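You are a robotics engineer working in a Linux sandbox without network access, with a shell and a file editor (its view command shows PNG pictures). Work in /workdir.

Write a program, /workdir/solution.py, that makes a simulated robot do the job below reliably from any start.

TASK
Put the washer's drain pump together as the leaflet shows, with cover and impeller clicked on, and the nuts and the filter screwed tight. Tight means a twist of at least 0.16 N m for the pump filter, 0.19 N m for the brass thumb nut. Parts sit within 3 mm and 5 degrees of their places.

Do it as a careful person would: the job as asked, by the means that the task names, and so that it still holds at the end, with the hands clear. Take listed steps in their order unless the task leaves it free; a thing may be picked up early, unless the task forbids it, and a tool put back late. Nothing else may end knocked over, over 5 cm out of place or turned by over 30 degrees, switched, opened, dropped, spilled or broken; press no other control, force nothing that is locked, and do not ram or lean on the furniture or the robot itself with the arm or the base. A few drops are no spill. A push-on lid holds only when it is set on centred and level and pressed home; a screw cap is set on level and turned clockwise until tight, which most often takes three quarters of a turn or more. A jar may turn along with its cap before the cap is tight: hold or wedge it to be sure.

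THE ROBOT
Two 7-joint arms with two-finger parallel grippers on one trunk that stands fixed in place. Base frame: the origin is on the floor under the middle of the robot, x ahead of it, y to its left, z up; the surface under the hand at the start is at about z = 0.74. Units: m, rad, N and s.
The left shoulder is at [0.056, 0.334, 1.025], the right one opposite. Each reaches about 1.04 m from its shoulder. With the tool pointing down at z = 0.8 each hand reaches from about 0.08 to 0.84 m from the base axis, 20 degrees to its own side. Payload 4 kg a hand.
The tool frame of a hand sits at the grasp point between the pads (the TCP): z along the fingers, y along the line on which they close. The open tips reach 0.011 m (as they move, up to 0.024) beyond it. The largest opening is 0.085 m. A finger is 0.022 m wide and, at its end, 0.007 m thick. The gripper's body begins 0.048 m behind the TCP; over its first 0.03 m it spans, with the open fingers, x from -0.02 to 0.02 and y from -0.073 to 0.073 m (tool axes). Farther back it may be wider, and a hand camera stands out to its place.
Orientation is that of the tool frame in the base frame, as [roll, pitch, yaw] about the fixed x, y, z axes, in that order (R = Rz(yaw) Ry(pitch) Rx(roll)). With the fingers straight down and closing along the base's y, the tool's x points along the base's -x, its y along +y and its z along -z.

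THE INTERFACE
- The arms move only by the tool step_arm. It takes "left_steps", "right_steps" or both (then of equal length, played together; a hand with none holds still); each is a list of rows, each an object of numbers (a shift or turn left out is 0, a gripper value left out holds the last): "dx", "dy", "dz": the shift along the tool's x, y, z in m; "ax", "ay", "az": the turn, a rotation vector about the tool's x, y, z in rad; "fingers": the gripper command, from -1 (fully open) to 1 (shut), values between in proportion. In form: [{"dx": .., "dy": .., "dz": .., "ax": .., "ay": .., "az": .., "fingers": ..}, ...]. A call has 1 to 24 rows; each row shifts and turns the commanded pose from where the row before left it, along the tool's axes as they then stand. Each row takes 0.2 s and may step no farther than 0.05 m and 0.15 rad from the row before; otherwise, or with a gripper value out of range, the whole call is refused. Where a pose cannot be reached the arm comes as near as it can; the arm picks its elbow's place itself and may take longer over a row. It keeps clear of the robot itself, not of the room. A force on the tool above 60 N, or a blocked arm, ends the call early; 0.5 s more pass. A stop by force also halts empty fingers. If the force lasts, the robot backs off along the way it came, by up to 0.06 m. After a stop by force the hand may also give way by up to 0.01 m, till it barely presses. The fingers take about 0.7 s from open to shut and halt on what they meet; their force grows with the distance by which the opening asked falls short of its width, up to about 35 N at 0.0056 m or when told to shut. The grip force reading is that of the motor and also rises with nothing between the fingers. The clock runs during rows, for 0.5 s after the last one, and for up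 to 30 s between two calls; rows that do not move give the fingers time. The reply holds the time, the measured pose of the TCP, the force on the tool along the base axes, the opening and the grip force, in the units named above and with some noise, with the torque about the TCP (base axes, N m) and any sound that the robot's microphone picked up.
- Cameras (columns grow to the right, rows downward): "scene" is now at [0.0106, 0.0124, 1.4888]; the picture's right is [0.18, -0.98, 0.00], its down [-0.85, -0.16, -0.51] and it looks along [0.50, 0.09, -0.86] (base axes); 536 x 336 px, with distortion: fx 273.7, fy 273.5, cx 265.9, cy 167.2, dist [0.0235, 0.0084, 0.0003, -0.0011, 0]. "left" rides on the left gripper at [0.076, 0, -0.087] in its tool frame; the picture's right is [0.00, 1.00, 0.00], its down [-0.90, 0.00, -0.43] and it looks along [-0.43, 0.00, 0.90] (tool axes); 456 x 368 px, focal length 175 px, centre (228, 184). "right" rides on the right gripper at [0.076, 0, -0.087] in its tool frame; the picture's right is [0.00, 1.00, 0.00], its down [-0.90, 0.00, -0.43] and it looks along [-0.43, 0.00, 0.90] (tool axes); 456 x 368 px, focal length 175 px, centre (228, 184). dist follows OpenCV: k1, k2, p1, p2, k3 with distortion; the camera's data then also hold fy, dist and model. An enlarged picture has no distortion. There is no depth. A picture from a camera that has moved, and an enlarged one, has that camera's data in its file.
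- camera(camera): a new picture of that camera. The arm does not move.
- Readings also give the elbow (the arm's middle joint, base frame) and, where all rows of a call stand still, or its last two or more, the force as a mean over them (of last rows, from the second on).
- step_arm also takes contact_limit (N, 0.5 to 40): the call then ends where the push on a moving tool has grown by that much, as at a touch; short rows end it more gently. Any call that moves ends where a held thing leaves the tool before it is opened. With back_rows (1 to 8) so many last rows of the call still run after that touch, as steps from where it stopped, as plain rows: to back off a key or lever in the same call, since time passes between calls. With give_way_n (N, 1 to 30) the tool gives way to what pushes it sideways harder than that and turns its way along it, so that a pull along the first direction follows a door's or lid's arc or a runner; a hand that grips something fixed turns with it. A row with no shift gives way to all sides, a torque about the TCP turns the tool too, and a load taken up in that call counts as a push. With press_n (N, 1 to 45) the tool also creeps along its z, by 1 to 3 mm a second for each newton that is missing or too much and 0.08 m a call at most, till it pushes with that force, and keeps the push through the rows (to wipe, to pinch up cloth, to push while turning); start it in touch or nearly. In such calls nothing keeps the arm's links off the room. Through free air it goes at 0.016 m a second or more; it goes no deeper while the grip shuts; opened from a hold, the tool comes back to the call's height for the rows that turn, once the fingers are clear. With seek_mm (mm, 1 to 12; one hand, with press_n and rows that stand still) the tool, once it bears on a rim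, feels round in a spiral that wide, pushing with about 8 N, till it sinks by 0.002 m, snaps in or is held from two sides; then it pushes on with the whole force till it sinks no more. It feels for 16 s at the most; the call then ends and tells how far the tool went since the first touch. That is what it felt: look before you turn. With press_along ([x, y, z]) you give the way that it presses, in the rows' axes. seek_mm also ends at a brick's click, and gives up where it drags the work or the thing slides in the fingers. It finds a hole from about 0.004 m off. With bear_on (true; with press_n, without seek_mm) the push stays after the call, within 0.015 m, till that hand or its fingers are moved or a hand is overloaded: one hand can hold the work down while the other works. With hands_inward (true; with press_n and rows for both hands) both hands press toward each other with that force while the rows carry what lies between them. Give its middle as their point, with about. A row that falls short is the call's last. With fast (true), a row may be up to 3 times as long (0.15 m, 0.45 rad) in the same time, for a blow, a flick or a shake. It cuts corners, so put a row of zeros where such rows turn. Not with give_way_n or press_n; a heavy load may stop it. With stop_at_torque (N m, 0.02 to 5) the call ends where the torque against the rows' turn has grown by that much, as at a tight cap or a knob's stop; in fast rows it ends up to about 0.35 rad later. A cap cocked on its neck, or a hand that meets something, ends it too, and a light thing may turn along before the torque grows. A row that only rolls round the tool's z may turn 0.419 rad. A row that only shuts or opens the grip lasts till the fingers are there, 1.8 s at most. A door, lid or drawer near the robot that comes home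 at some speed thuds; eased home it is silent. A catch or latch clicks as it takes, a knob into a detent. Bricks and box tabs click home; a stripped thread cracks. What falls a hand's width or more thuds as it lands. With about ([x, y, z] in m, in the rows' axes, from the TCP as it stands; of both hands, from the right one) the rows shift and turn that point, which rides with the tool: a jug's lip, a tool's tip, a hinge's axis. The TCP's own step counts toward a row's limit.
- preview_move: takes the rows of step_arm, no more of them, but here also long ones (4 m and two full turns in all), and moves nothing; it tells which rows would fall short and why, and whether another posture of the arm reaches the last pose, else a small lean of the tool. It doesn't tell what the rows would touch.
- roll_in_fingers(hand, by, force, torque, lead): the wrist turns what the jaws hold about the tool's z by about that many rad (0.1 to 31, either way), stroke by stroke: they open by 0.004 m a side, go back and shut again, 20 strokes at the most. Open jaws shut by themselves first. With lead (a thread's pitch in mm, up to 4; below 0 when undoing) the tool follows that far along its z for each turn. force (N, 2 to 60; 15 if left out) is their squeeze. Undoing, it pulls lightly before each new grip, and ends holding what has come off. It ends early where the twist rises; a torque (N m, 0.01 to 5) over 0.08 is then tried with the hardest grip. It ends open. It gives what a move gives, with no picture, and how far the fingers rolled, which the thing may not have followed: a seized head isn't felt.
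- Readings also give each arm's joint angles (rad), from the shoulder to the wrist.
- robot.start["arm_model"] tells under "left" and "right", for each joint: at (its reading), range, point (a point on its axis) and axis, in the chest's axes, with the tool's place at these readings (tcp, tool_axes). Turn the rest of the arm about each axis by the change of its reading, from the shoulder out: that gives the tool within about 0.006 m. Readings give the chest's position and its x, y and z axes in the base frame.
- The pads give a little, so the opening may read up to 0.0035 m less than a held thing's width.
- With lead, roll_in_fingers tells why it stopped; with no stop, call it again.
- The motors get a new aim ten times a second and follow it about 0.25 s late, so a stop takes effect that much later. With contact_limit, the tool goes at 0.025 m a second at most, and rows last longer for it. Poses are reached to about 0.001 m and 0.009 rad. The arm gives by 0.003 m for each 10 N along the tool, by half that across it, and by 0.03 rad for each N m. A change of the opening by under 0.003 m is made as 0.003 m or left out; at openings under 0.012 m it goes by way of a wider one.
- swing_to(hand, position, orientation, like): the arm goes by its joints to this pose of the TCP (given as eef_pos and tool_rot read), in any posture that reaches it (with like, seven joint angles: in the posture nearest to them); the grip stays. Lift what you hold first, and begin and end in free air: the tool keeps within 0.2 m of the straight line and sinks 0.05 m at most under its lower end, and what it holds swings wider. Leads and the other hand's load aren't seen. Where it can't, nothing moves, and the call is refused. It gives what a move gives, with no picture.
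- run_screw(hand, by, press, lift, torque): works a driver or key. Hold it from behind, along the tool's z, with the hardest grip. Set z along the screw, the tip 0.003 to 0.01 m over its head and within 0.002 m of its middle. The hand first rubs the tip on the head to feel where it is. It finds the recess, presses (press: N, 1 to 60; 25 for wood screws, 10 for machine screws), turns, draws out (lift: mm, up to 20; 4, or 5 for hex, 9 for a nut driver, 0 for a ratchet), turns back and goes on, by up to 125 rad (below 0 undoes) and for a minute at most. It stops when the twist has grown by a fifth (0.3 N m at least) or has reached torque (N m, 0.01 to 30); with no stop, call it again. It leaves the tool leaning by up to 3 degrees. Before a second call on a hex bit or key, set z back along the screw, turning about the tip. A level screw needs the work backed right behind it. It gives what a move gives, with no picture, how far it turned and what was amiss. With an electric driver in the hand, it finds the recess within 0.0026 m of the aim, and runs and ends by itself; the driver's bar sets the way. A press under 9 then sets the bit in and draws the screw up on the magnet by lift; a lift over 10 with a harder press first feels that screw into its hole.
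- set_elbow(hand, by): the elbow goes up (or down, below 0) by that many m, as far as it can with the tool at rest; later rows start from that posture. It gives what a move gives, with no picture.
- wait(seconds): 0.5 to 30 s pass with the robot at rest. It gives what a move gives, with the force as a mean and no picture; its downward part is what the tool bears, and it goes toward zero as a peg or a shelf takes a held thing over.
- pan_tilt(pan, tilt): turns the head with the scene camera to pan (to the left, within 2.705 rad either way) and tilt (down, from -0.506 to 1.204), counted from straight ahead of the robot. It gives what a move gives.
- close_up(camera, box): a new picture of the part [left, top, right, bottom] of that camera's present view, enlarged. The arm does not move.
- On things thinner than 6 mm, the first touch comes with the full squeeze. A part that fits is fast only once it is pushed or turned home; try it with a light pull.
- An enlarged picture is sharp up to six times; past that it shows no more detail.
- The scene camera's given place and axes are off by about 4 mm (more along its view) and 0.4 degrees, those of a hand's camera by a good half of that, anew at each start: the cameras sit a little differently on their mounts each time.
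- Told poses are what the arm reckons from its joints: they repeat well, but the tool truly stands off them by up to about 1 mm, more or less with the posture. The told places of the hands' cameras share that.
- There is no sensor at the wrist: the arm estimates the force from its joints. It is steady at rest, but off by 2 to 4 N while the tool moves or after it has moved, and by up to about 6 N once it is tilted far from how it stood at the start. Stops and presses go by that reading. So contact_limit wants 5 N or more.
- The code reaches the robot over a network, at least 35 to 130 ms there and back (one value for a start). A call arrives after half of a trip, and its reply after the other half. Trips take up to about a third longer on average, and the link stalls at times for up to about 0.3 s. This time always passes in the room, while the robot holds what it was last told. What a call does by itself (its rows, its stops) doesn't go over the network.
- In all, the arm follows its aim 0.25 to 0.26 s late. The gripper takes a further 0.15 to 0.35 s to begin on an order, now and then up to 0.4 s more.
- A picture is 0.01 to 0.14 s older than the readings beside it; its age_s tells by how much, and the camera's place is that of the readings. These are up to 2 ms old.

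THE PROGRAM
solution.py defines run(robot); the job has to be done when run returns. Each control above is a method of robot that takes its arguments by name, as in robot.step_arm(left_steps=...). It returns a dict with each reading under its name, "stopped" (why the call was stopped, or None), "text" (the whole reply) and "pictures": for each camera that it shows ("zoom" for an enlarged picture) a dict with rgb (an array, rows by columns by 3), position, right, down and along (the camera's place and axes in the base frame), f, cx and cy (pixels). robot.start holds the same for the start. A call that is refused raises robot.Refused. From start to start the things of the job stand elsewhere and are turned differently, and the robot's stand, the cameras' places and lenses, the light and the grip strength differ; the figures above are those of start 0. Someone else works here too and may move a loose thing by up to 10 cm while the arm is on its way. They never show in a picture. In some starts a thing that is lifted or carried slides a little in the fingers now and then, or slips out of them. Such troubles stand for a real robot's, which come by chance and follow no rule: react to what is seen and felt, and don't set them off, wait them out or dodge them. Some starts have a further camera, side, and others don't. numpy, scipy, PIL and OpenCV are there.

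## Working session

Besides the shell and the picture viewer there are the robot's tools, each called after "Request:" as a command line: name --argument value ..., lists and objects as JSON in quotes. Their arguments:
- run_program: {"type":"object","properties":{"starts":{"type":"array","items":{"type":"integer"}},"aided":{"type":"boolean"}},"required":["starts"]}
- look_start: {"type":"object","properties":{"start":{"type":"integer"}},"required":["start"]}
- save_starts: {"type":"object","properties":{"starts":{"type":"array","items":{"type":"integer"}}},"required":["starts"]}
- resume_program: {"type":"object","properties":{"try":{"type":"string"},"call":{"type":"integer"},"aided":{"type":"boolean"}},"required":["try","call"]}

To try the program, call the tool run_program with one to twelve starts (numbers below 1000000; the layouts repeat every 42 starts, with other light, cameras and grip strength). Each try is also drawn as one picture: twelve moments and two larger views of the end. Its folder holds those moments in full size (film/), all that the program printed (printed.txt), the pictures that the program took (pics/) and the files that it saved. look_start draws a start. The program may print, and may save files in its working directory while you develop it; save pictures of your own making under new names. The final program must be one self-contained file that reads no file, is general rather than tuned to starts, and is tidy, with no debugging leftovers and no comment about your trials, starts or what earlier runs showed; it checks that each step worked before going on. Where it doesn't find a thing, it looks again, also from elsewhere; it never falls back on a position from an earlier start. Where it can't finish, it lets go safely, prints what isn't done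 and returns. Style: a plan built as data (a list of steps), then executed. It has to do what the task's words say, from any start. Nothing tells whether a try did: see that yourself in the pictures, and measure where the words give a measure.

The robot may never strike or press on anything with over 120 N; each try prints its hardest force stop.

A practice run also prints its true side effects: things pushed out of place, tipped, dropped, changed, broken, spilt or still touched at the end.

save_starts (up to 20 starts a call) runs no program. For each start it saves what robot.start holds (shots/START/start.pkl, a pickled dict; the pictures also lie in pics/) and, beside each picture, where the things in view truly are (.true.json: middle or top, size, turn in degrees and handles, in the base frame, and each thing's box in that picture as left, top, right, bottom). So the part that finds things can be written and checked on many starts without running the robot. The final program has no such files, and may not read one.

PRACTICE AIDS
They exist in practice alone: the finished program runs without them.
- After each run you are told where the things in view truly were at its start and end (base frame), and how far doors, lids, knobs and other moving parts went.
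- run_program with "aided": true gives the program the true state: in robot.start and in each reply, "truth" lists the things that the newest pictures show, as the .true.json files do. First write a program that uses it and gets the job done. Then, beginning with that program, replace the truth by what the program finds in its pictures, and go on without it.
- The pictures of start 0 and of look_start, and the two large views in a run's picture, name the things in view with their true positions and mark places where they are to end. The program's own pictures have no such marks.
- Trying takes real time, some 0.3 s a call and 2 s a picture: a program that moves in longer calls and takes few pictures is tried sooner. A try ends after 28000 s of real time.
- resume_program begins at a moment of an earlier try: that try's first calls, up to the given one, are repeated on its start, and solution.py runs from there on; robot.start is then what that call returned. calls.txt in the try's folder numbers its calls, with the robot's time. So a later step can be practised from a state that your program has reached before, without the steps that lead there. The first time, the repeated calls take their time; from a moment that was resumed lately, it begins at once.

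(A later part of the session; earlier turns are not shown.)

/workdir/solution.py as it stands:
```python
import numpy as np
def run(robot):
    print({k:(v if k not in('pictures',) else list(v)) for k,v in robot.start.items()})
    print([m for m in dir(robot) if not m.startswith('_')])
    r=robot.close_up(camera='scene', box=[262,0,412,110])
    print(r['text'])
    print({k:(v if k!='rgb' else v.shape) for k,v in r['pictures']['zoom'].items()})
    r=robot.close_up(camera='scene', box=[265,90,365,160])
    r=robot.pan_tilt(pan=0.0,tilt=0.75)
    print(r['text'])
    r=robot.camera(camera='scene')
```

View /tmp/m0.png

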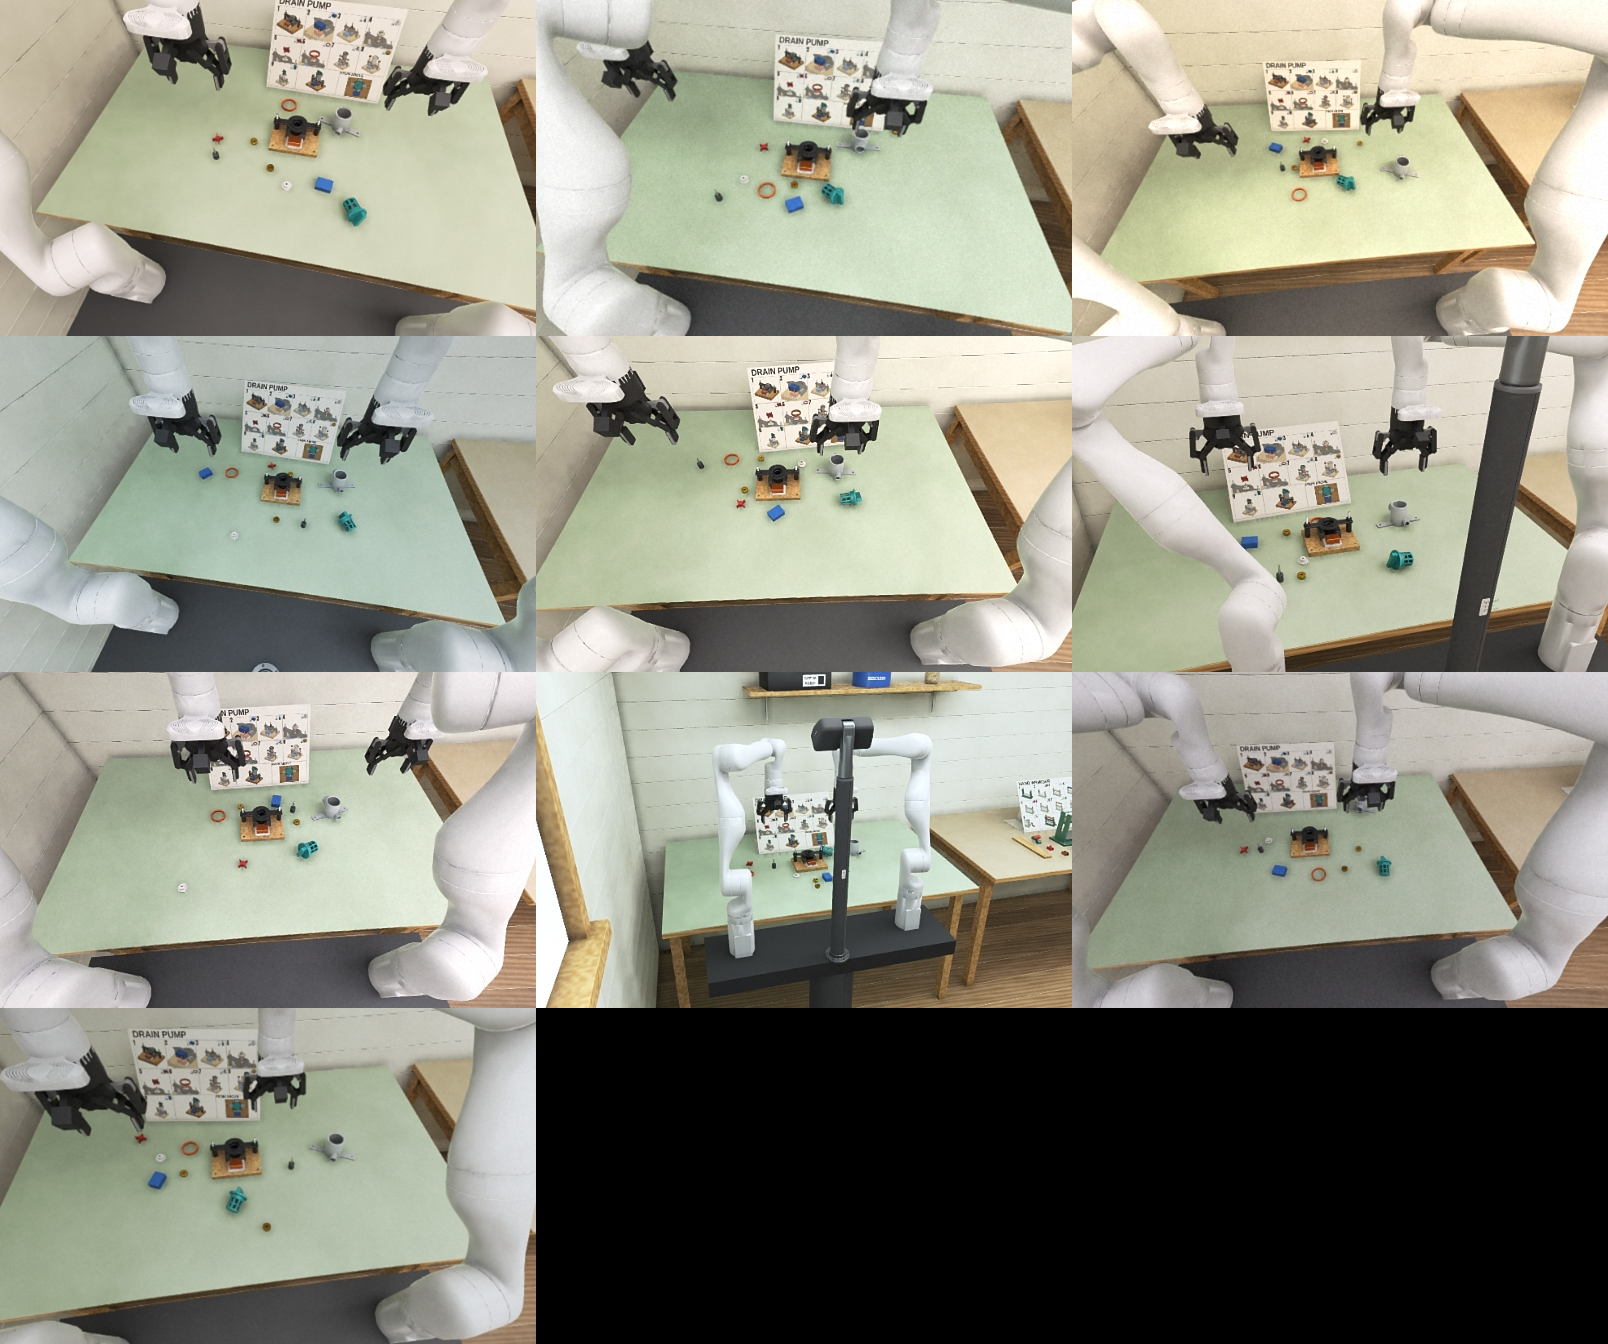

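View /tmp/m1.png

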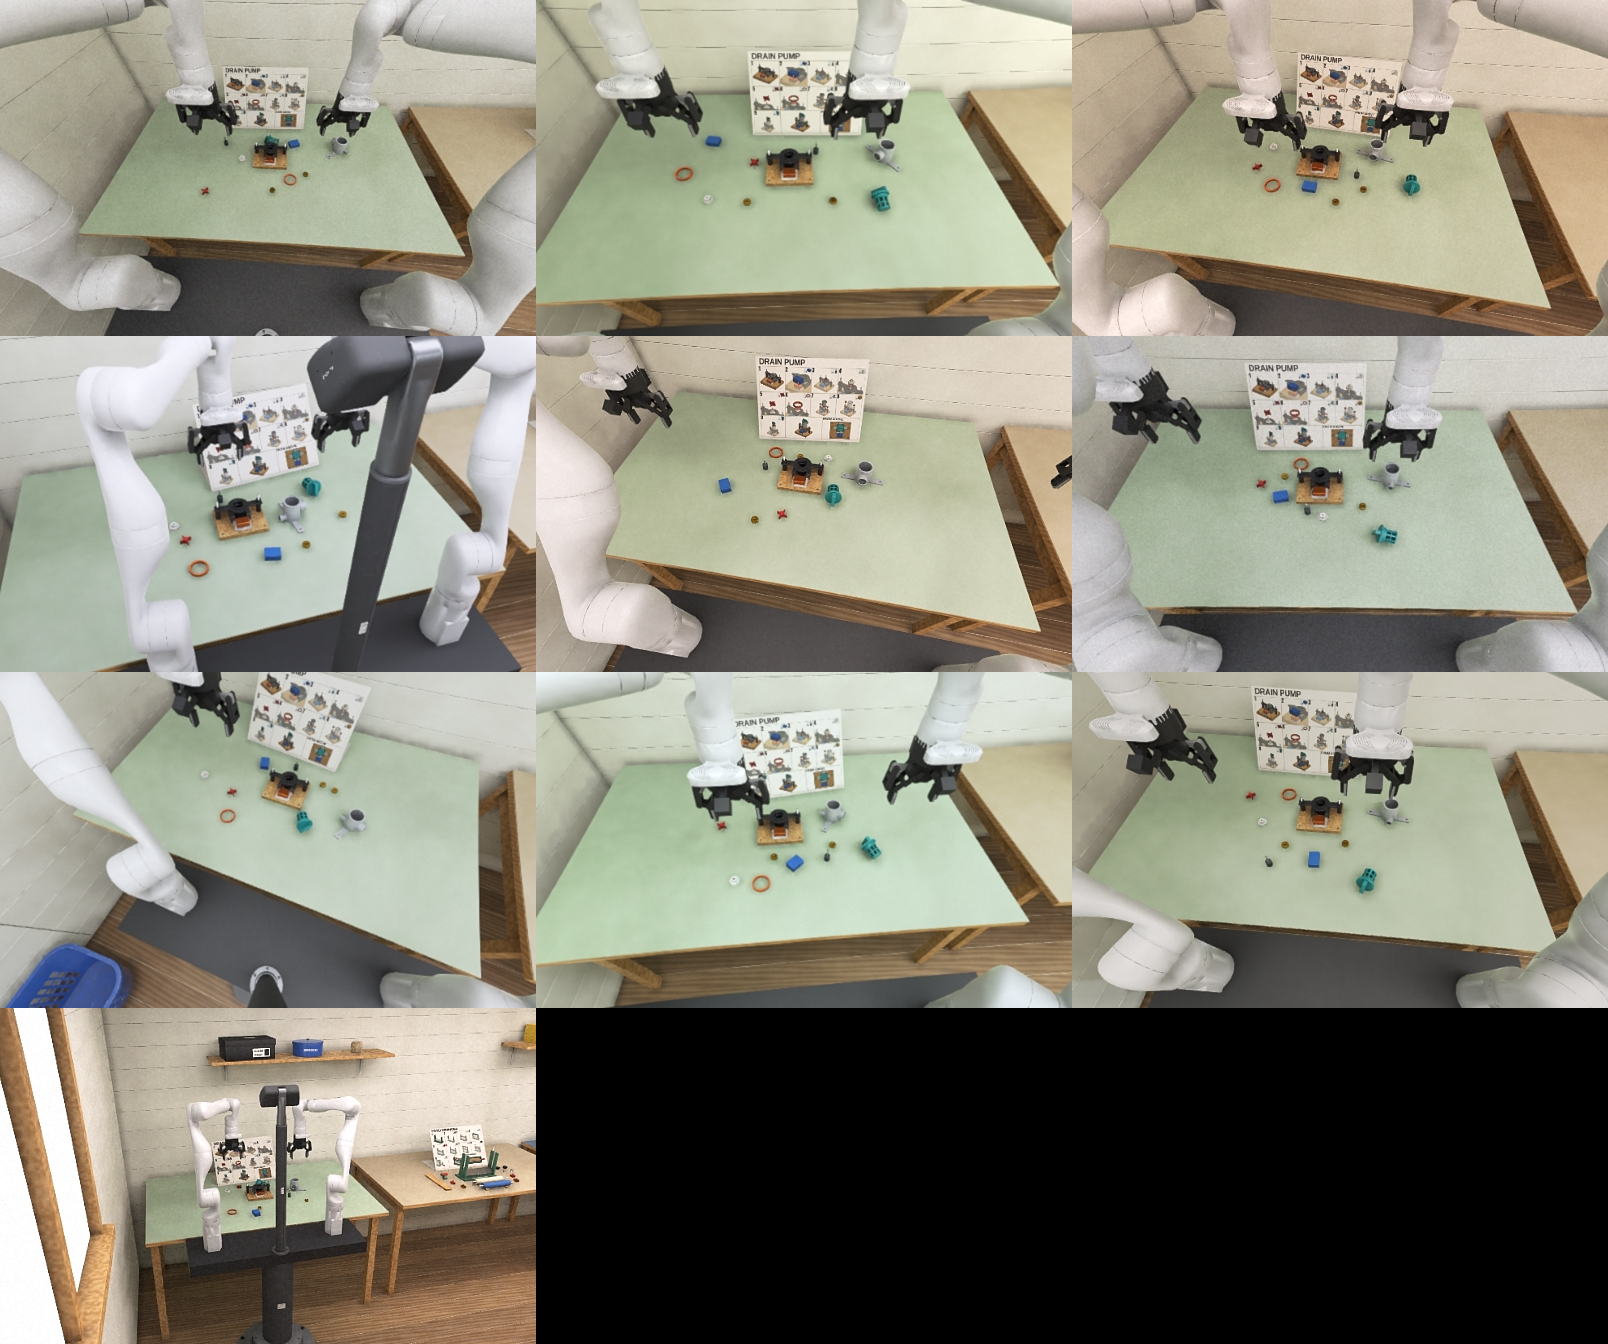

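```bash
mkdir -p /workdir/dev; cd /workdir; cat > dev/explib.py <<'EOF'
import numpy as np, cv2, pickle, time
from scipy.spatial.transform import Rotation as Rot
def unit(v):
    v=np.asarray(v,float); return v/np.linalg.norm(v)
def down(yaw=0.0):
    return Rot.from_euler('z',yaw).as_matrix()@np.diag([-1.,1,-1])
CAM_P=np.array([0.076,0,-0.087])
CAM_R=np.array([[0,1,0],[-0.9023,0,-0.4311],[-0.4311,0,0.9023]]).T
class Arm:
    def __init__(s,robot,side):
        s.robot=robot; s.side=side; s.take(robot.start)
    def take(s,r):
        if s.side+'_eef_pos' in r:
            s.r=r
            s.p=np.array(r[s.side+'_eef_pos']); s.R=Rot.from_euler('xyz',r[s.side+'_tool_rot']).as_matrix()
            s.f=np.array(r[s.side+'_contact_force']); s.gap=r[s.side+'_finger_gap']; s.q=r[s.side+'_joint angles']; s.tq=np.array(r[s.side+'_torque'])
        return r
    def rows(s,p,R,step=0.045,turn=0.14,p0=None,R0=None):
        p0=s.p if p0 is None else p0; R0=s.R if R0 is None else R0
        rv=Rot.from_matrix(R0.T@R).as_rotvec(); d=np.asarray(p)-p0
        n=int(max(1,np.ceil(np.linalg.norm(d)/step),np.ceil(np.linalg.norm(rv)/turn)))
        out=[]
        for i in range(n):
            Ri=R0@Rot.from_rotvec(rv*i/n).as_matrix()
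            t=Ri.T@d/n
            out.append(dict(zip(('dx','dy','dz','ax','ay','az'),map(float,[*t,*(rv/n)]))))
        return out
    def step(s,rows,**k):
        r=s.take(s.robot.step_arm(**{s.side+'_steps':rows},**k))
        if r['stopped']: print('   stopped:',r['stopped'])
        return r
    def go(s,p,R=None,step=0.045,**k):
        R=s.R if R is None else R
        rows=s.rows(p,R,step)
        for i in range(0,len(rows),24):
            r=s.step(rows[i:i+24],**k)
            if r['stopped']: break
        return r
    def err(s,p,R):
        return np.round((s.p-p)*1000,1), np.round(np.degrees(Rot.from_matrix(R.T@s.R).magnitude()),2)
    def cam_pose(s,target,dist,Rtool):
        along=Rtool@CAM_R[:,2]
        return np.asarray(target)-dist*along-Rtool@CAM_P
    def zoom_at(s,point,mag=6):
        c=s.p+s.R@CAM_P; q=(s.R@CAM_R).T@(np.asarray(point)-c)
        u,v=228+174.8*q[0]/q[2],184+174.8*q[1]/q[2]
        w,h=228/mag,184/mag
        u=np.clip(u,w,456-w); v=np.clip(v,h,368-h)
        return s.robot.close_up(camera=s.side,box=[int(round(x)) for x in (u-w,v-h,u+w,v+h)])['pictures']['zoom']
def truth(robot):
    d={}
    for t in robot.start['truth']:
        d.setdefault(t['name'].split()[-1],[]).append(t)
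    return d
def extra(r):
    keys=('t:','left_','right_','chest','head pan')
    return ' | '.join(l for l in r['text'].split('\n') if not l.startswith(keys))
def show(a,tag=''):
    print(f"{tag} t={a.r['t']} p={np.round(a.p*1000,1)} rpy={np.round(np.degrees(Rot.from_matrix(a.R).as_euler('xyz')),1)} f={a.f} tq={a.tq} gap={a.gap} gf={a.r[a.side+'_gripper_force']} {extra(a.r)}")
EOF
cat > dev/e1.py <<'EOF'
def run(robot):
    t0=time.time()
    L=Arm(robot,'left'); R=Arm(robot,'right')
    T=truth(robot)
    R.go([0.35,-0.5,1.05],down(0)); show(R); print(list(R.r['pictures']))
    Rl=Rot.from_euler('y',-0.8).as_matrix()@down(0)
    p=L.cam_pose([0.85,-0.03,0.87],0.28,Rl)
    L.go(p,Rl); print(L.err(p,Rl)); show(L)
    robot.camera(camera='left')
    for y in (0.08,-0.03,-0.14):
        for z in (0.92,0.82):
            L.zoom_at([0.85,y,z],4)
    print(time.time()-t0)
EOF
cat dev/explib.py dev/e1.py > solution.py
```

```text
(no output)
```

Request:
run_program --starts '[0]' --aided true

```text
start 0: the program ran to its end; ended at 6 s after 9 calls; force stops 0; side effects: none; picture: runs/003_start0/film.png
truly, at the start (base frame, m): magnet rotor middle [0.456, 0.262, 0.767], turned -42.0 degrees; shaft guide middle [0.395, 0.022, 0.748], turned 156.0 degrees; seal ring middle [0.727, 0.061, 0.744], turned 28.0 degrees; pump housing middle [0.661, -0.126, 0.776], turned -109.0 degrees; coil cover middle [0.415, -0.09, 0.751], turned -98.0 degrees; impeller middle [0.526, 0.276, 0.748], turned -65.0 degrees; pump filter middle [0.34, -0.18, 0.766], turned -39.0 degrees; brass thumb nut middle [0.537, 0.154, 0.747], turned -53.0 degrees; brass thumb nut middle [0.445, 0.081, 0.747], turned -172.0 degrees
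truly, at the end (base frame, m): magnet rotor middle [0.456, 0.262, 0.767], turned -42.0 degrees; shaft guide middle [0.395, 0.022, 0.748], turned 156.0 degrees; seal ring middle [0.727, 0.061, 0.744], turned 28.0 degrees; pump housing middle [0.661, -0.126, 0.776], turned -109.0 degrees; coil cover middle [0.415, -0.09, 0.751], turned -98.0 degrees; impeller middle [0.526, 0.276, 0.748], turned -65.0 degrees; pump filter middle [0.34, -0.18, 0.766], turned -39.0 degrees; brass thumb nut middle [0.537, 0.154, 0.747], turned -53.0 degrees; brass thumb nut middle [0.445, 0.081, 0.747], turned -172.0 degrees; drain pump leaflet middle [0.894, -0.051, 0.873], turned -92.0 degrees
 t=2.1 p=[ 349.7 -500.1 1050.1] rpy=[179.8   0.2 180. ] f=[0.3 2.2 0. ] tq=[-0.3   0.16  0.09] gap=0.0851 gf=0.1 right joints allow a turn about the tool's z of: [6.283, -0.698]
[]
(array([0.3, 1. , 0.8]), np.float64(0.08))
 t=5.5 p=[700.3 -29.  954.1] rpy=[-180.    45.8  180. ] f=[-0.1 -0.7 -0.3] tq=[ 0.15 -0.31 -0.1 ] gap=0.0851 gf=0.2 left joints allow a turn about the tool's z of: [1.396, -4.538]
9.121430158615112
```

```bash
cd /workdir; cat > dev/mont.py <<'EOF'
import sys,glob
from PIL import Image, ImageDraw
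def mont(files,out,cols=3,scale=1.0):
    ims=[Image.open(f).convert('RGB') for f in files]
    w=int(max(i.width for i in ims)*scale); h=int(max(i.height for i in ims)*scale)
    W=Image.new('RGB',(w*cols,h*((len(ims)+cols-1)//cols)))
    for i,(f,im) in enumerate(zip(files,ims)):
        im=im.resize((int(im.width*scale),int(im.height*scale)),Image.LANCZOS)
        ImageDraw.Draw(im).text((2,2),f.split('/')[-1],fill=(255,0,255))
        W.paste(im,((i%cols)*w,(i//cols)*h))
    W.save(out)
if __name__=='__main__':
    mont(sys.argv[4:],sys.argv[1],int(sys.argv[2]),float(sys.argv[3]))
EOF
ls runs/003_start0/pics; python3 dev/mont.py /tmp/m.png 3 1.1 runs/003_start0/pics/00{4,6,8,5,7,9}_zoom.png
```

```text
000_left.json
000_left.png
000_right.json
000_right.png
000_scene.json
000_scene.png
004_left.json
004_left.png
005_zoom.json
005_zoom.png
006_zoom.json
006_zoom.png
007_zoom.json
007_zoom.png
008_zoom.json
008_zoom.png
009_zoom.json
009_zoom.png
010_zoom.json
010_zoom.pngTraceback (most recent call last):
  File "/workdir/dev/mont.py", line 13, in <module>
    mont(sys.argv[4:],sys.argv[1],int(sys.argv[2]),float(sys.argv[3]))
    ~~~~^^^^^^^^^^^^^^^^^^^^^^^^^^^^^^^^^^^^^^^^^^^^^^^^^^^^^^^^^^^^^^
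  File "/workdir/dev/mont.py", line 4, in mont
    ims=[Image.open(f).convert('RGB') for f in files]
         ~~~~~~~~~~^^^
    fp = builtins.open(filename, "rb")
FileNotFoundError: [Errno 2] No such file or directory: 'runs/003_start0/pics/004_zoom.png'
```

View /tmp/m.png

```text
The path /tmp/m.png does not exist. Please provide a valid path.
```

```bash
cd /workdir; python3 dev/mont.py /tmp/m.png 3 1.1 runs/003_start0/pics/0{05,07,09,06,08,10}_zoom.png
```

```text
(no output)
```

View /tmp/m.png

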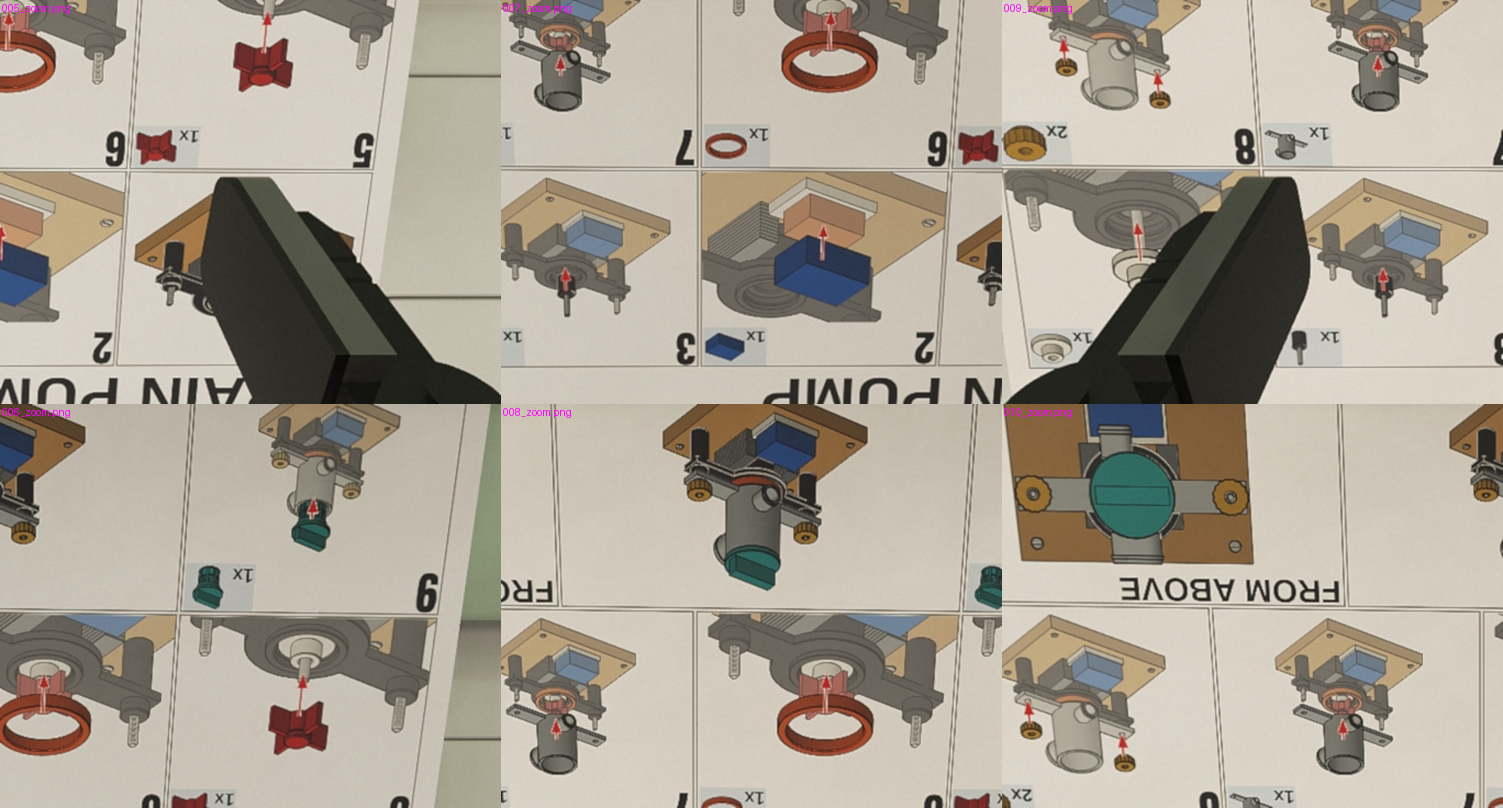

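```bash
cd /workdir; cat > dev/e2.py <<'EOF'
def run(robot):
    L=Arm(robot,'left'); R=Arm(robot,'right')
    T=truth(robot)
    R.go([0.35,-0.5,1.05],down(0))
    def look(A,c,dist,pitch,yaw,mag):
        Rl=Rot.from_euler('z',yaw).as_matrix()@Rot.from_euler('y',pitch).as_matrix()@down(0)
        p=A.cam_pose(c,dist,Rl)
        A.go(p,Rl); print(A.err(p,Rl),np.round(p,3))
        A.zoom_at(c,mag)
    for n in ('rotor','impeller','nut','guide','cover','ring'):
        c=T[n][0]['centre']
        look(L,c,0.17,0.445,0,5)
        look(L,c,0.20,-0.55,0,6)
    c=[0.612,0.018,0.78]
    look(L,c,0.22,0.445,0,2.5)
    L.zoom_at(c,6)
    look(L,c,0.22,0.0,0,2.5)
    L.zoom_at([0.612,0.018,0.79],6)
    look(L,c,0.24,-0.6,0,2.5)
    look(L,c,0.24,-0.6,-1.2,2.5)
    L.go([0.35,0.45,1.05],down(0))
    for n in ('filter','housing'):
        c=T[n][0]['centre']
        look(R,c,0.22,0.445,0,4 if n=='filter' else 3)
        look(R,c,0.22,-0.55,0.9 if n=='filter' else 0,4 if n=='filter' else 3)
        look(R,c,0.22,-0.55,-0.6 if n=='filter' else 1.2,4 if n=='filter' else 3)
EOF
cat dev/explib.py dev/e2.py > solution.py
```

```text
(no output)
```

Request:
run_program --starts '[0]' --aided true

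```text
start 0: the program ran to its end; ended at 67 s after 48 calls; force stops 0; side effects: none; picture: runs/004_start0/film.png
truly, at the start (base frame, m): magnet rotor middle [0.456, 0.262, 0.767], turned -42.0 degrees; shaft guide middle [0.395, 0.022, 0.748], turned 156.0 degrees; seal ring middle [0.727, 0.061, 0.744], turned 28.0 degrees; pump housing middle [0.661, -0.126, 0.776], turned -109.0 degrees; coil cover middle [0.415, -0.09, 0.751], turned -98.0 degrees; impeller middle [0.526, 0.276, 0.748], turned -65.0 degrees; pump filter middle [0.34, -0.18, 0.766], turned -39.0 degrees; brass thumb nut middle [0.537, 0.154, 0.747], turned -53.0 degrees; brass thumb nut middle [0.445, 0.081, 0.747], turned -172.0 degrees
truly, at the end (base frame, m): magnet rotor middle [0.456, 0.262, 0.767], turned -42.0 degrees; shaft guide middle [0.395, 0.022, 0.748], turned 156.0 degrees; seal ring middle [0.727, 0.061, 0.744], turned 28.0 degrees; pump housing middle [0.657, -0.186, 0.776], turned -109.0 degrees; coil cover middle [0.415, -0.09, 0.751], turned -98.0 degrees; impeller middle [0.526, 0.276, 0.748], turned -65.0 degrees; pump filter middle [0.34, -0.18, 0.766], turned -39.0 degrees; brass thumb nut middle [0.537, 0.154, 0.747], turned -53.0 degrees; brass thumb nut middle [0.445, 0.081, 0.747], turned -172.0 degrees; drain pump leaflet middle [0.894, -0.051, 0.873], turned -92.0 degrees
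(array([0.5, 0.2, 0.4]), np.float64(0.1)) [0.487 0.262 0.826]
(array([ 7.4, -0.5, -1. ]), np.float64(4.82)) [0.398 0.262 0.841]
(array([-0. ,  0.8, -0.6]), np.float64(0.47)) [0.557 0.276 0.807]
(array([-0. ,  0.1, -0.3]), np.float64(0.21)) [0.468 0.276 0.822]
(array([-1.2, -1. ,  0.6]), np.float64(0.15)) [0.568 0.154 0.806]
(array([-0.1,  0.4, -1.1]), np.float64(0.23)) [0.479 0.154 0.821]
(array([ 2. ,  0.3, -0.1]), np.float64(0.48)) [0.426 0.022 0.807]
(array([-1.3, -0.8,  1. ]), np.float64(0.24)) [0.337 0.022 0.822]
(array([ 0.1, -0.1, -1. ]), np.float64(0.25)) [ 0.446 -0.09   0.81 ]
(array([ 0.1,  0.1, -0.1]), np.float64(0.32)) [ 0.357 -0.09   0.825]
   stopped: stopped in row 9 (left hand): the arm was blocked (hand on something outside); the commanded pose is now the measured one
(array([-168.2,  -67.9,   13.7]), np.float64(10.09)) [0.758 0.061 0.803]
   stopped: stopped in row 7 (left hand): the arm was blocked (hand on something outside); the commanded pose is now the measured one
(array([-84.7, -68.5,  -4. ]), np.float64(20.19)) [0.669 0.061 0.818]
   stopped: stopped in row 5 (left hand): the arm was blocked (hand on something outside); the commanded pose is now the measured one
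(array([-50.7, -18.4, -57.5]), np.float64(8.01)) [0.643 0.018 0.889]
(array([-0.4, -2.7, -1.9]), np.float64(0.91)) [0.593 0.018 0.892]
(array([-0.2,  1. ,  0.1]), np.float64(0.26)) [0.516 0.018 0.871]
(array([-0.4, -0.2, -1. ]), np.float64(0.32)) [0.577 0.107 0.871]
(array([1.2, 0.1, 0.2]), np.float64(0.26)) [ 0.371 -0.18   0.875]
(array([19.1, 14.4,  6. ]), np.float64(18.63)) [ 0.294 -0.238  0.851]
(array([ 34.7, -85.3,   6.5]), np.float64(74.76)) [ 0.279 -0.138  0.851]
(array([-46.7, -11.7,  -0.8]), np.float64(7.15)) [ 0.692 -0.126  0.885]
(array([-0.3, -0.2, -0.7]), np.float64(0.11)) [ 0.587 -0.126  0.861]
(array([-9. , 13.6, -0.6]), np.float64(12.91)) [ 0.634 -0.195  0.861]
```

```bash
cd /workdir; f=($(ls runs/004_start0/pics/*zoom.png)); python3 dev/mont.py /tmp/m.png 4 0.85 ${f[@]:0:10}; python3 dev/mont.py /tmp/m2.png 4 0.9 ${f[@]:12:12}
```

```text
(no output)
```

View /tmp/m.png

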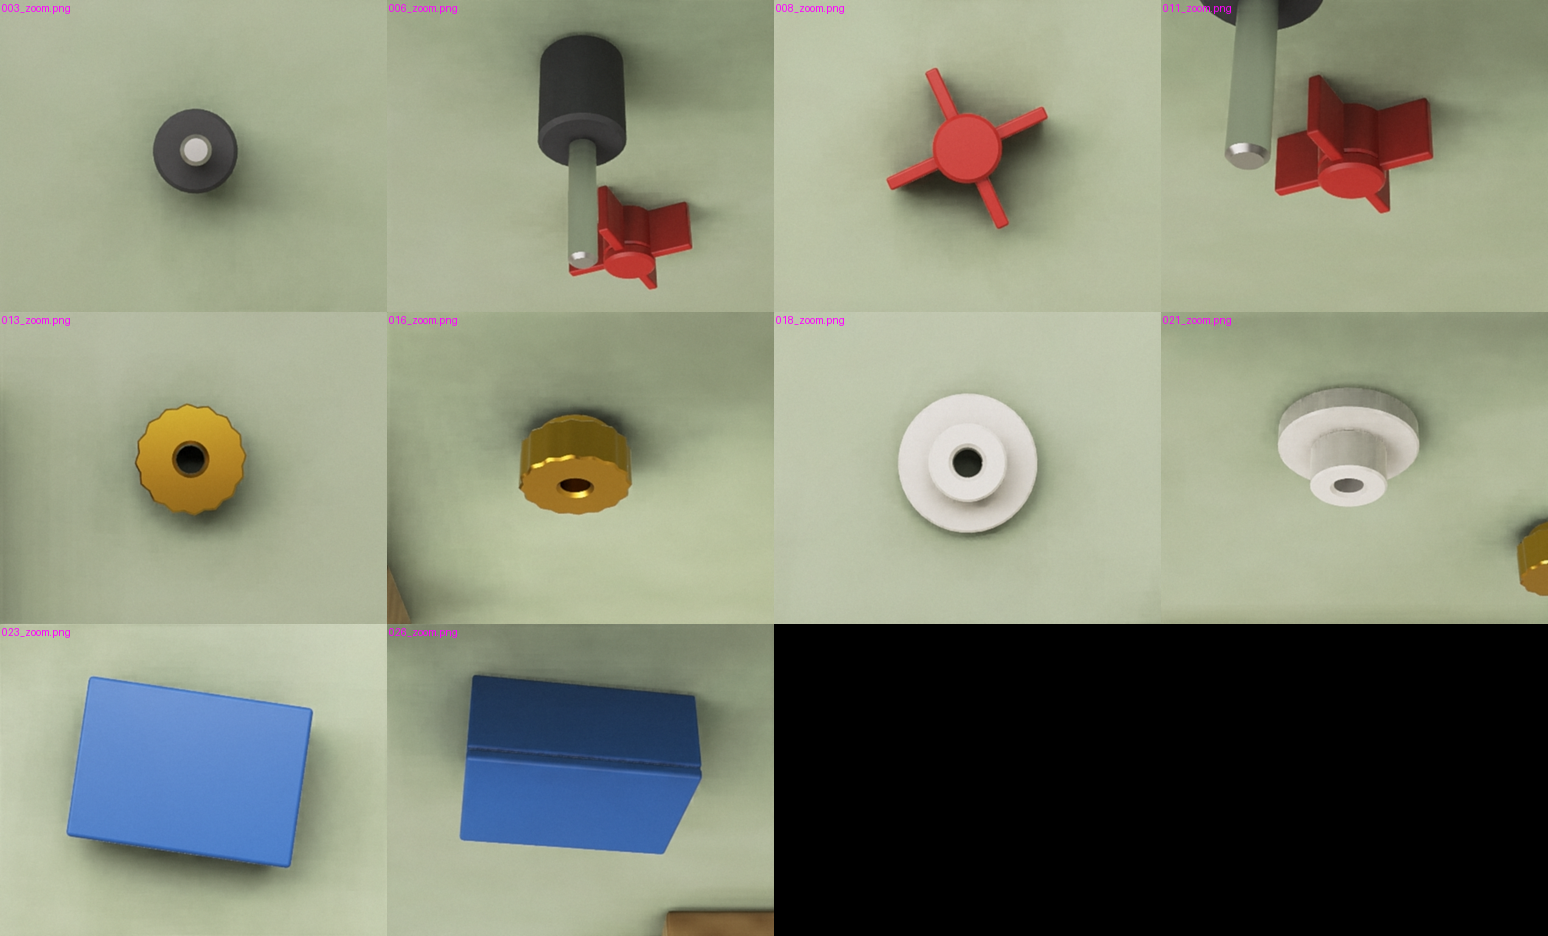

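View /tmp/m2.png

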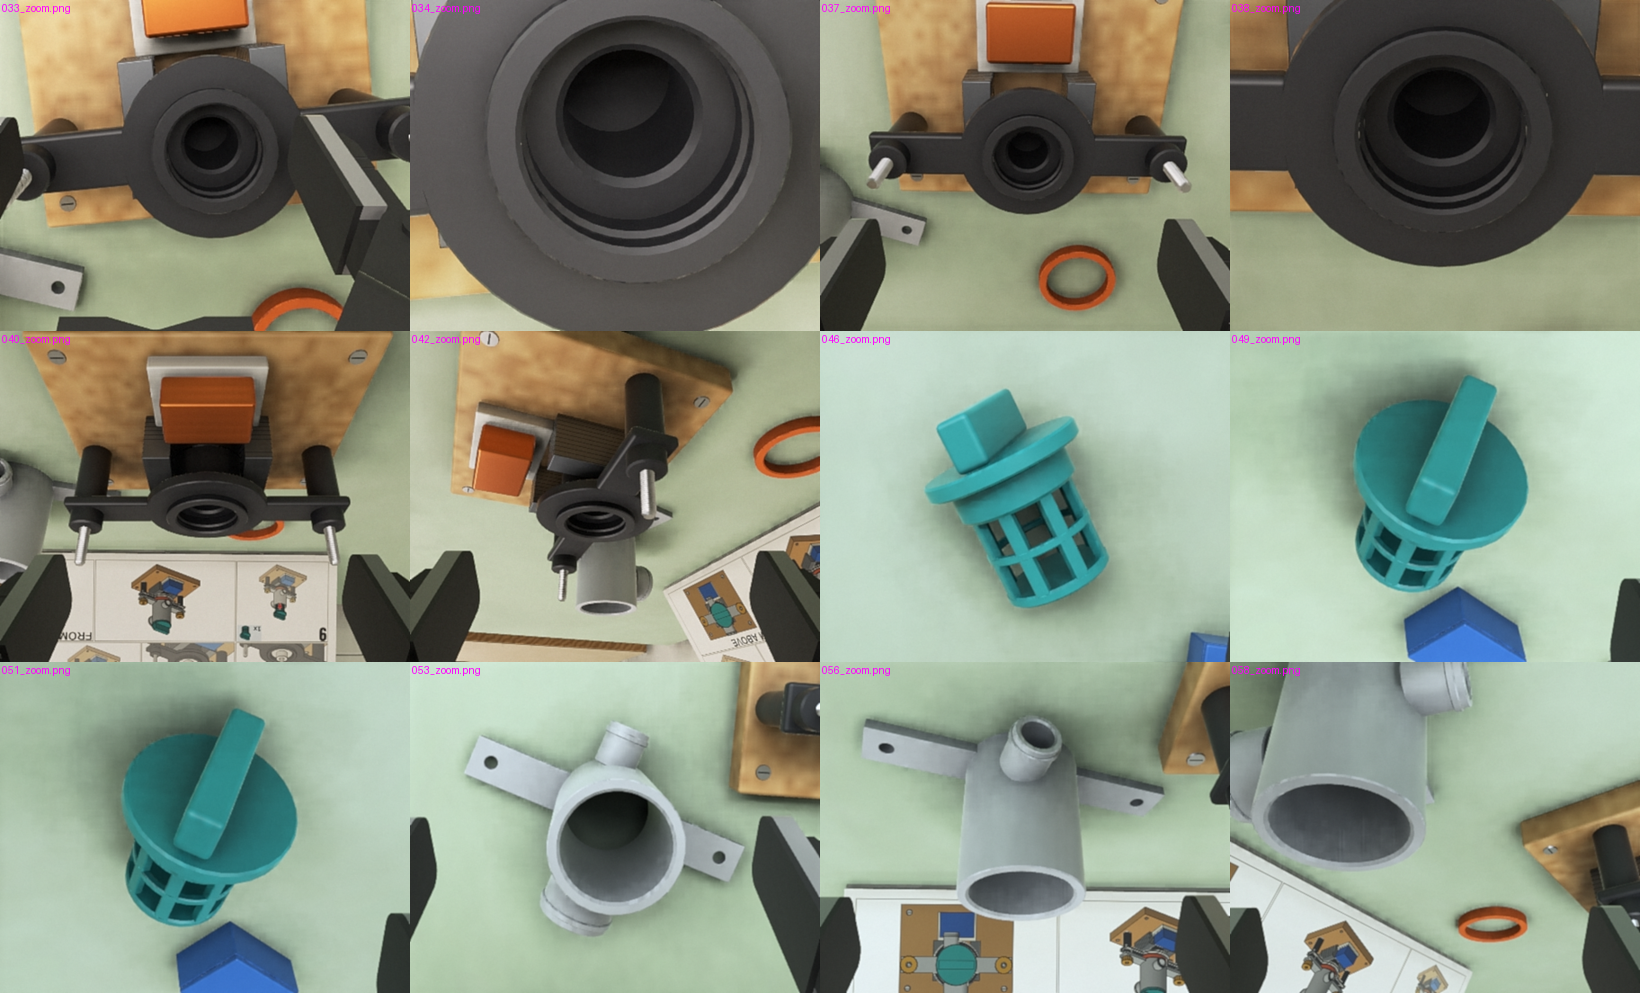

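```bash
cd /workdir; cat > /tmp/a.py <<'EOF'
import pickle,json,glob,numpy as np
from scipy.spatial.transform import Rotation as Rot
S=set()
for s in range(20):
    st=pickle.load(open(f'shots/{s}/start.pkl','rb'))
    print(s,st['left_joint angles'],st['right_joint angles'])
    for f in glob.glob(f'shots/{s}/pics/*.true.json'):
        for t in json.load(open(f))['things']: S.add((t['name'],tuple(t['size']),t['centre'][2]))
print(S)
for s in range(4):
    st=pickle.load(open(f'shots/{s}/start.pkl','rb'))
    for h in('left','right'):
        p=st['pictures'][h]; R=Rot.from_euler('xyz',st[h+'_tool_rot']).as_matrix()
        print(s,h,np.round(R.T@(p['position']-st[h+'_eef_pos'])*1000,1),np.round(R.T@p['right'],4),np.round(R.T@p['along'],4),[k for k in p])
EOF
python3 /tmp/a.py; cat runs/004_start0/calls.txt | head -8 | cut -c1-300
cat > dev/e3.py <<'EOF'
def run(robot):
    t0=time.time()
    L=Arm(robot,'left'); R=Arm(robot,'right')
    R.go([0.45,-0.42,0.95],down(0)); R.go([0.45,-0.42,0.80],down(0)); show(R)
    for g in (-1,-0.5,0,0.4,0.8,1):
        R.step([{'fingers':g}]); show(R,f'fingers {g}')
        R.go([0.45,-0.42,0.772],down(0)); R.take(robot.wait(seconds=0.5)); show(R,' above')
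        R.step([{'dz':0.002}]*14,contact_limit=5); R.take(robot.wait(seconds=0.5)); show(R,' touch')
        R.go([0.45,-0.42,0.80],down(0))
    print('wall',time.time()-t0)
    p=np.array([0.45,-0.40,0.85])
    for i in range(4):
        R.go(p,down(0)); print(R.err(p,down(0))); R.take(robot.wait(seconds=0.5)); print('  ',R.err(p,down(0)),R.f)
    for i in range(6):
        R.step([{'dy':0.0003}]); print(R.err(p,down(0)),R.f)
    for i in range(6):
        R.step([{'dy':-0.0003}]); print(R.err(p,down(0)),R.f)
    print(robot.preview_move(right_steps=[{'az':-1.5}])['text'])
    print(robot.preview_move(right_steps=[{'az':1.5}]))
    print('wall',time.time()-t0)
    # side view of the right gripper
    R.go([0.5,-0.12,1.0],down(-np.pi/2))
    Rl=Rot.from_euler('z',-np.pi/2).as_matrix()@Rot.from_euler('y',-1.125).as_matrix()@down(0)
    c=np.array([0.5,-0.12,1.04])
    r=L.take(robot.swing_to(hand='left',position=list(L.cam_pose(c,0.33,Rl)),orientation=list(Rot.from_matrix(Rl).as_euler('xyz')))); show(L); print(L.q)
    for g in (-1,-0.3,0.4,1):
        R.step([{'fingers':g}]); show(R)
        L.zoom_at(c,2.5)
        R.zoom_at(R.p+R.R@[0,0,0.01],2.2)
    R.go([0.5,-0.12,1.0],down(-np.pi)); L.zoom_at(c+[0,0,0.05],1.5)
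    print('wall',time.time()-t0)
EOF
cat dev/explib.py dev/e3.py > solution.py
```

```text
0 [-0.724, 0.454, -1.559, 1.494, 0.454, 1.634, 2.34] [-0.435, 0.581, -1.145, 1.452, 0.529, 1.443, 2.429]
1 [0.37, 0.565, 1.124, 1.379, -0.506, 1.503, -2.421] [0.264, 0.379, -0.415, 1.351, 0.15, 1.443, 2.471]
2 [2.334, -0.846, 1.374, 1.651, 0.829, 1.663, 2.185] [-0.192, 0.527, -0.826, 1.377, 0.386, 1.403, 2.512]
3 [-0.148, 0.093, -0.456, 1.534, 0.042, 1.524, 2.834] [-0.047, 0.257, -0.616, 1.384, 0.148, 1.546, 2.585]
4 [-0.827, 0.424, -1.314, 1.456, 0.408, 1.571, 2.677] [0.131, 0.391, -0.585, 1.401, 0.216, 1.414, 2.426]
5 [2.056, -0.635, 1.299, 1.517, 0.623, 1.773, 2.466] [0.724, 0.257, -0.005, 1.381, 0.0, 1.504, 2.412]
6 [0.356, 0.387, -0.332, 1.194, 0.122, 1.58, 2.478] [0.508, 0.504, 1.0, 1.41, -0.422, 1.452, -2.658]
7 [0.147, 0.335, -0.496, 1.386, 0.157, 1.461, 2.506] [-0.161, 0.319, -0.791, 1.522, 0.227, 1.396, 2.498]
8 [-0.333, 0.374, -0.705, 1.543, 0.246, 1.316, 2.744] [0.169, 0.365, -0.517, 1.358, 0.178, 1.464, 2.466]
9 [-0.04, 0.122, -0.389, 1.504, 0.047, 1.525, 2.791] [0.175, 0.613, -0.541, 1.183, 0.304, 1.422, 2.464]
10 [-0.117, 0.246, -0.665, 1.429, 0.15, 1.518, 2.601] [-0.204, 0.497, -0.806, 1.368, 0.356, 1.424, 2.55]
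11 [-0.126, 0.286, -0.387, 1.424, 0.108, 1.452, 2.882] [0.091, 0.325, -0.559, 1.346, 0.171, 1.52, 2.506]
12 [-0.555, 0.325, -1.194, 1.569, 0.305, 1.452, 2.487] [0.312, 0.386, -0.38, 1.253, 0.14, 1.529, 2.468]
13 [0.136, 0.298, -0.464, 1.337, 0.131, 1.538, 2.555] [-0.173, 0.307, -0.813, 1.426, 0.22, 1.501, 2.508]
14 [-0.068, 0.548, 0.581, 1.274, -0.293, 1.405, -2.513] [-0.042, 0.461, 0.67, 1.417, -0.286, 1.361, -2.421]
15 [0.775, 0.391, 1.286, 1.513, -0.374, 1.517, -2.632] [0.033, 0.389, -0.684, 1.449, 0.246, 1.391, 2.416]
16 [2.147, -0.782, 1.215, 1.587, 0.747, 1.81, 2.292] [-0.024, 0.461, 0.695, 1.403, -0.293, 1.382, -2.421]
17 [0.25, 0.375, -0.431, 1.349, 0.155, 1.45, 2.471] [-0.756, 0.588, -1.478, 1.471, 0.586, 1.6, 2.457]
18 [1.965, -0.7, 1.225, 1.649, 0.661, 1.726, 2.429] [0.782, 0.305, 0.016, 1.276, -0.007, 1.56, 2.375]
19 [-0.063, 0.323, -0.709, 1.461, 0.211, 1.435, 2.494] [-0.588, 0.574, -1.241, 1.545, 0.546, 1.415, 2.454]
{('pump housing', (0.156, 0.092, 0.072), 0.776), ('pump filter', (0.058, 0.058, 0.07), 0.766), ('seal ring', (0.058, 0.058, 0.009), 0.744), ('impeller', (0.038, 0.038, 0.017), 0.748), ('shaft guide', (0.032, 0.032, 0.016), 0.748), ('coil cover', (0.049, 0.035, 0.022), 0.751), ('magnet rotor', (0.02, 0.02, 0.055), 0.767), ('drain pump leaflet', (0.42, 0.193, 0.265), 0.873), ('brass thumb nut', (0.025, 0.025, 0.014), 0.747)}
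0 left [ 75.    1.1 -86.1] [-6.e-04  1.e+00 -1.e-03] [-4.309e-01  7.000e-04  9.024e-01] ['position', 'right', 'down', 'along', 'f', 'cx', 'cy', 'age_s', 'rgb']
0 right [ 76.   -0.1 -85.7] [-7.e-04  1.e+00 -4.e-04] [-4.312e-01  1.000e-04  9.023e-01] ['position', 'right', 'down', 'along', 'f', 'cx', 'cy', 'age_s', 'rgb']
1 left [ 76.7   0.1 -86.4] [-1.1e-03  1.0e+00  3.0e-04] [-4.295e-01 -8.000e-04  9.031e-01] ['position', 'right', 'down', 'along', 'f', 'cx', 'cy', 'age_s', 'rgb']
1 right [ 75.7   0.  -86. ] [-4.e-04  1.e+00  0.e+00] [-4.310e-01 -3.000e-04  9.023e-01] ['position', 'right', 'down', 'along', 'f', 'cx', 'cy', 'age_s', 'rgb']
2 left [ 75.3   0.3 -86.5] [ 1.1e-03  1.0e+00 -7.0e-04] [-0.4295  0.0012  0.903 ] ['position', 'right', 'down', 'along', 'f', 'cx', 'cy', 'age_s', 'rgb']
2 right [ 75.5   0.1 -86.2] [ 4.0e-04  1.0e+00 -1.1e-03] [-0.4296  0.0012  0.9031] ['position', 'right', 'down', 'along', 'f', 'cx', 'cy', 'age_s', 'rgb']
3 left [ 75.8   1.3 -86.4] [-3.e-04  1.e+00 -3.e-04] [-4.291e-01  2.000e-04  9.033e-01] ['position', 'right', 'down', 'along', 'f', 'cx', 'cy', 'age_s', 'rgb']
3 right [ 75.6   0.1 -86.2] [-0.0015  1.     -0.0013] [-4.293e-01  6.000e-04  9.032e-01] ['position', 'right', 'down', 'along', 'f', 'cx', 'cy', 'age_s', 'rgb']
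1 2.7 s step_arm
2 4.9 s step_arm
3 5.0 s close_up
4 7.7 s step_arm
5 7.8 s close_up
6 10.5 s step_arm
7 10.6 s close_up
8 13.5 s step_arm
```

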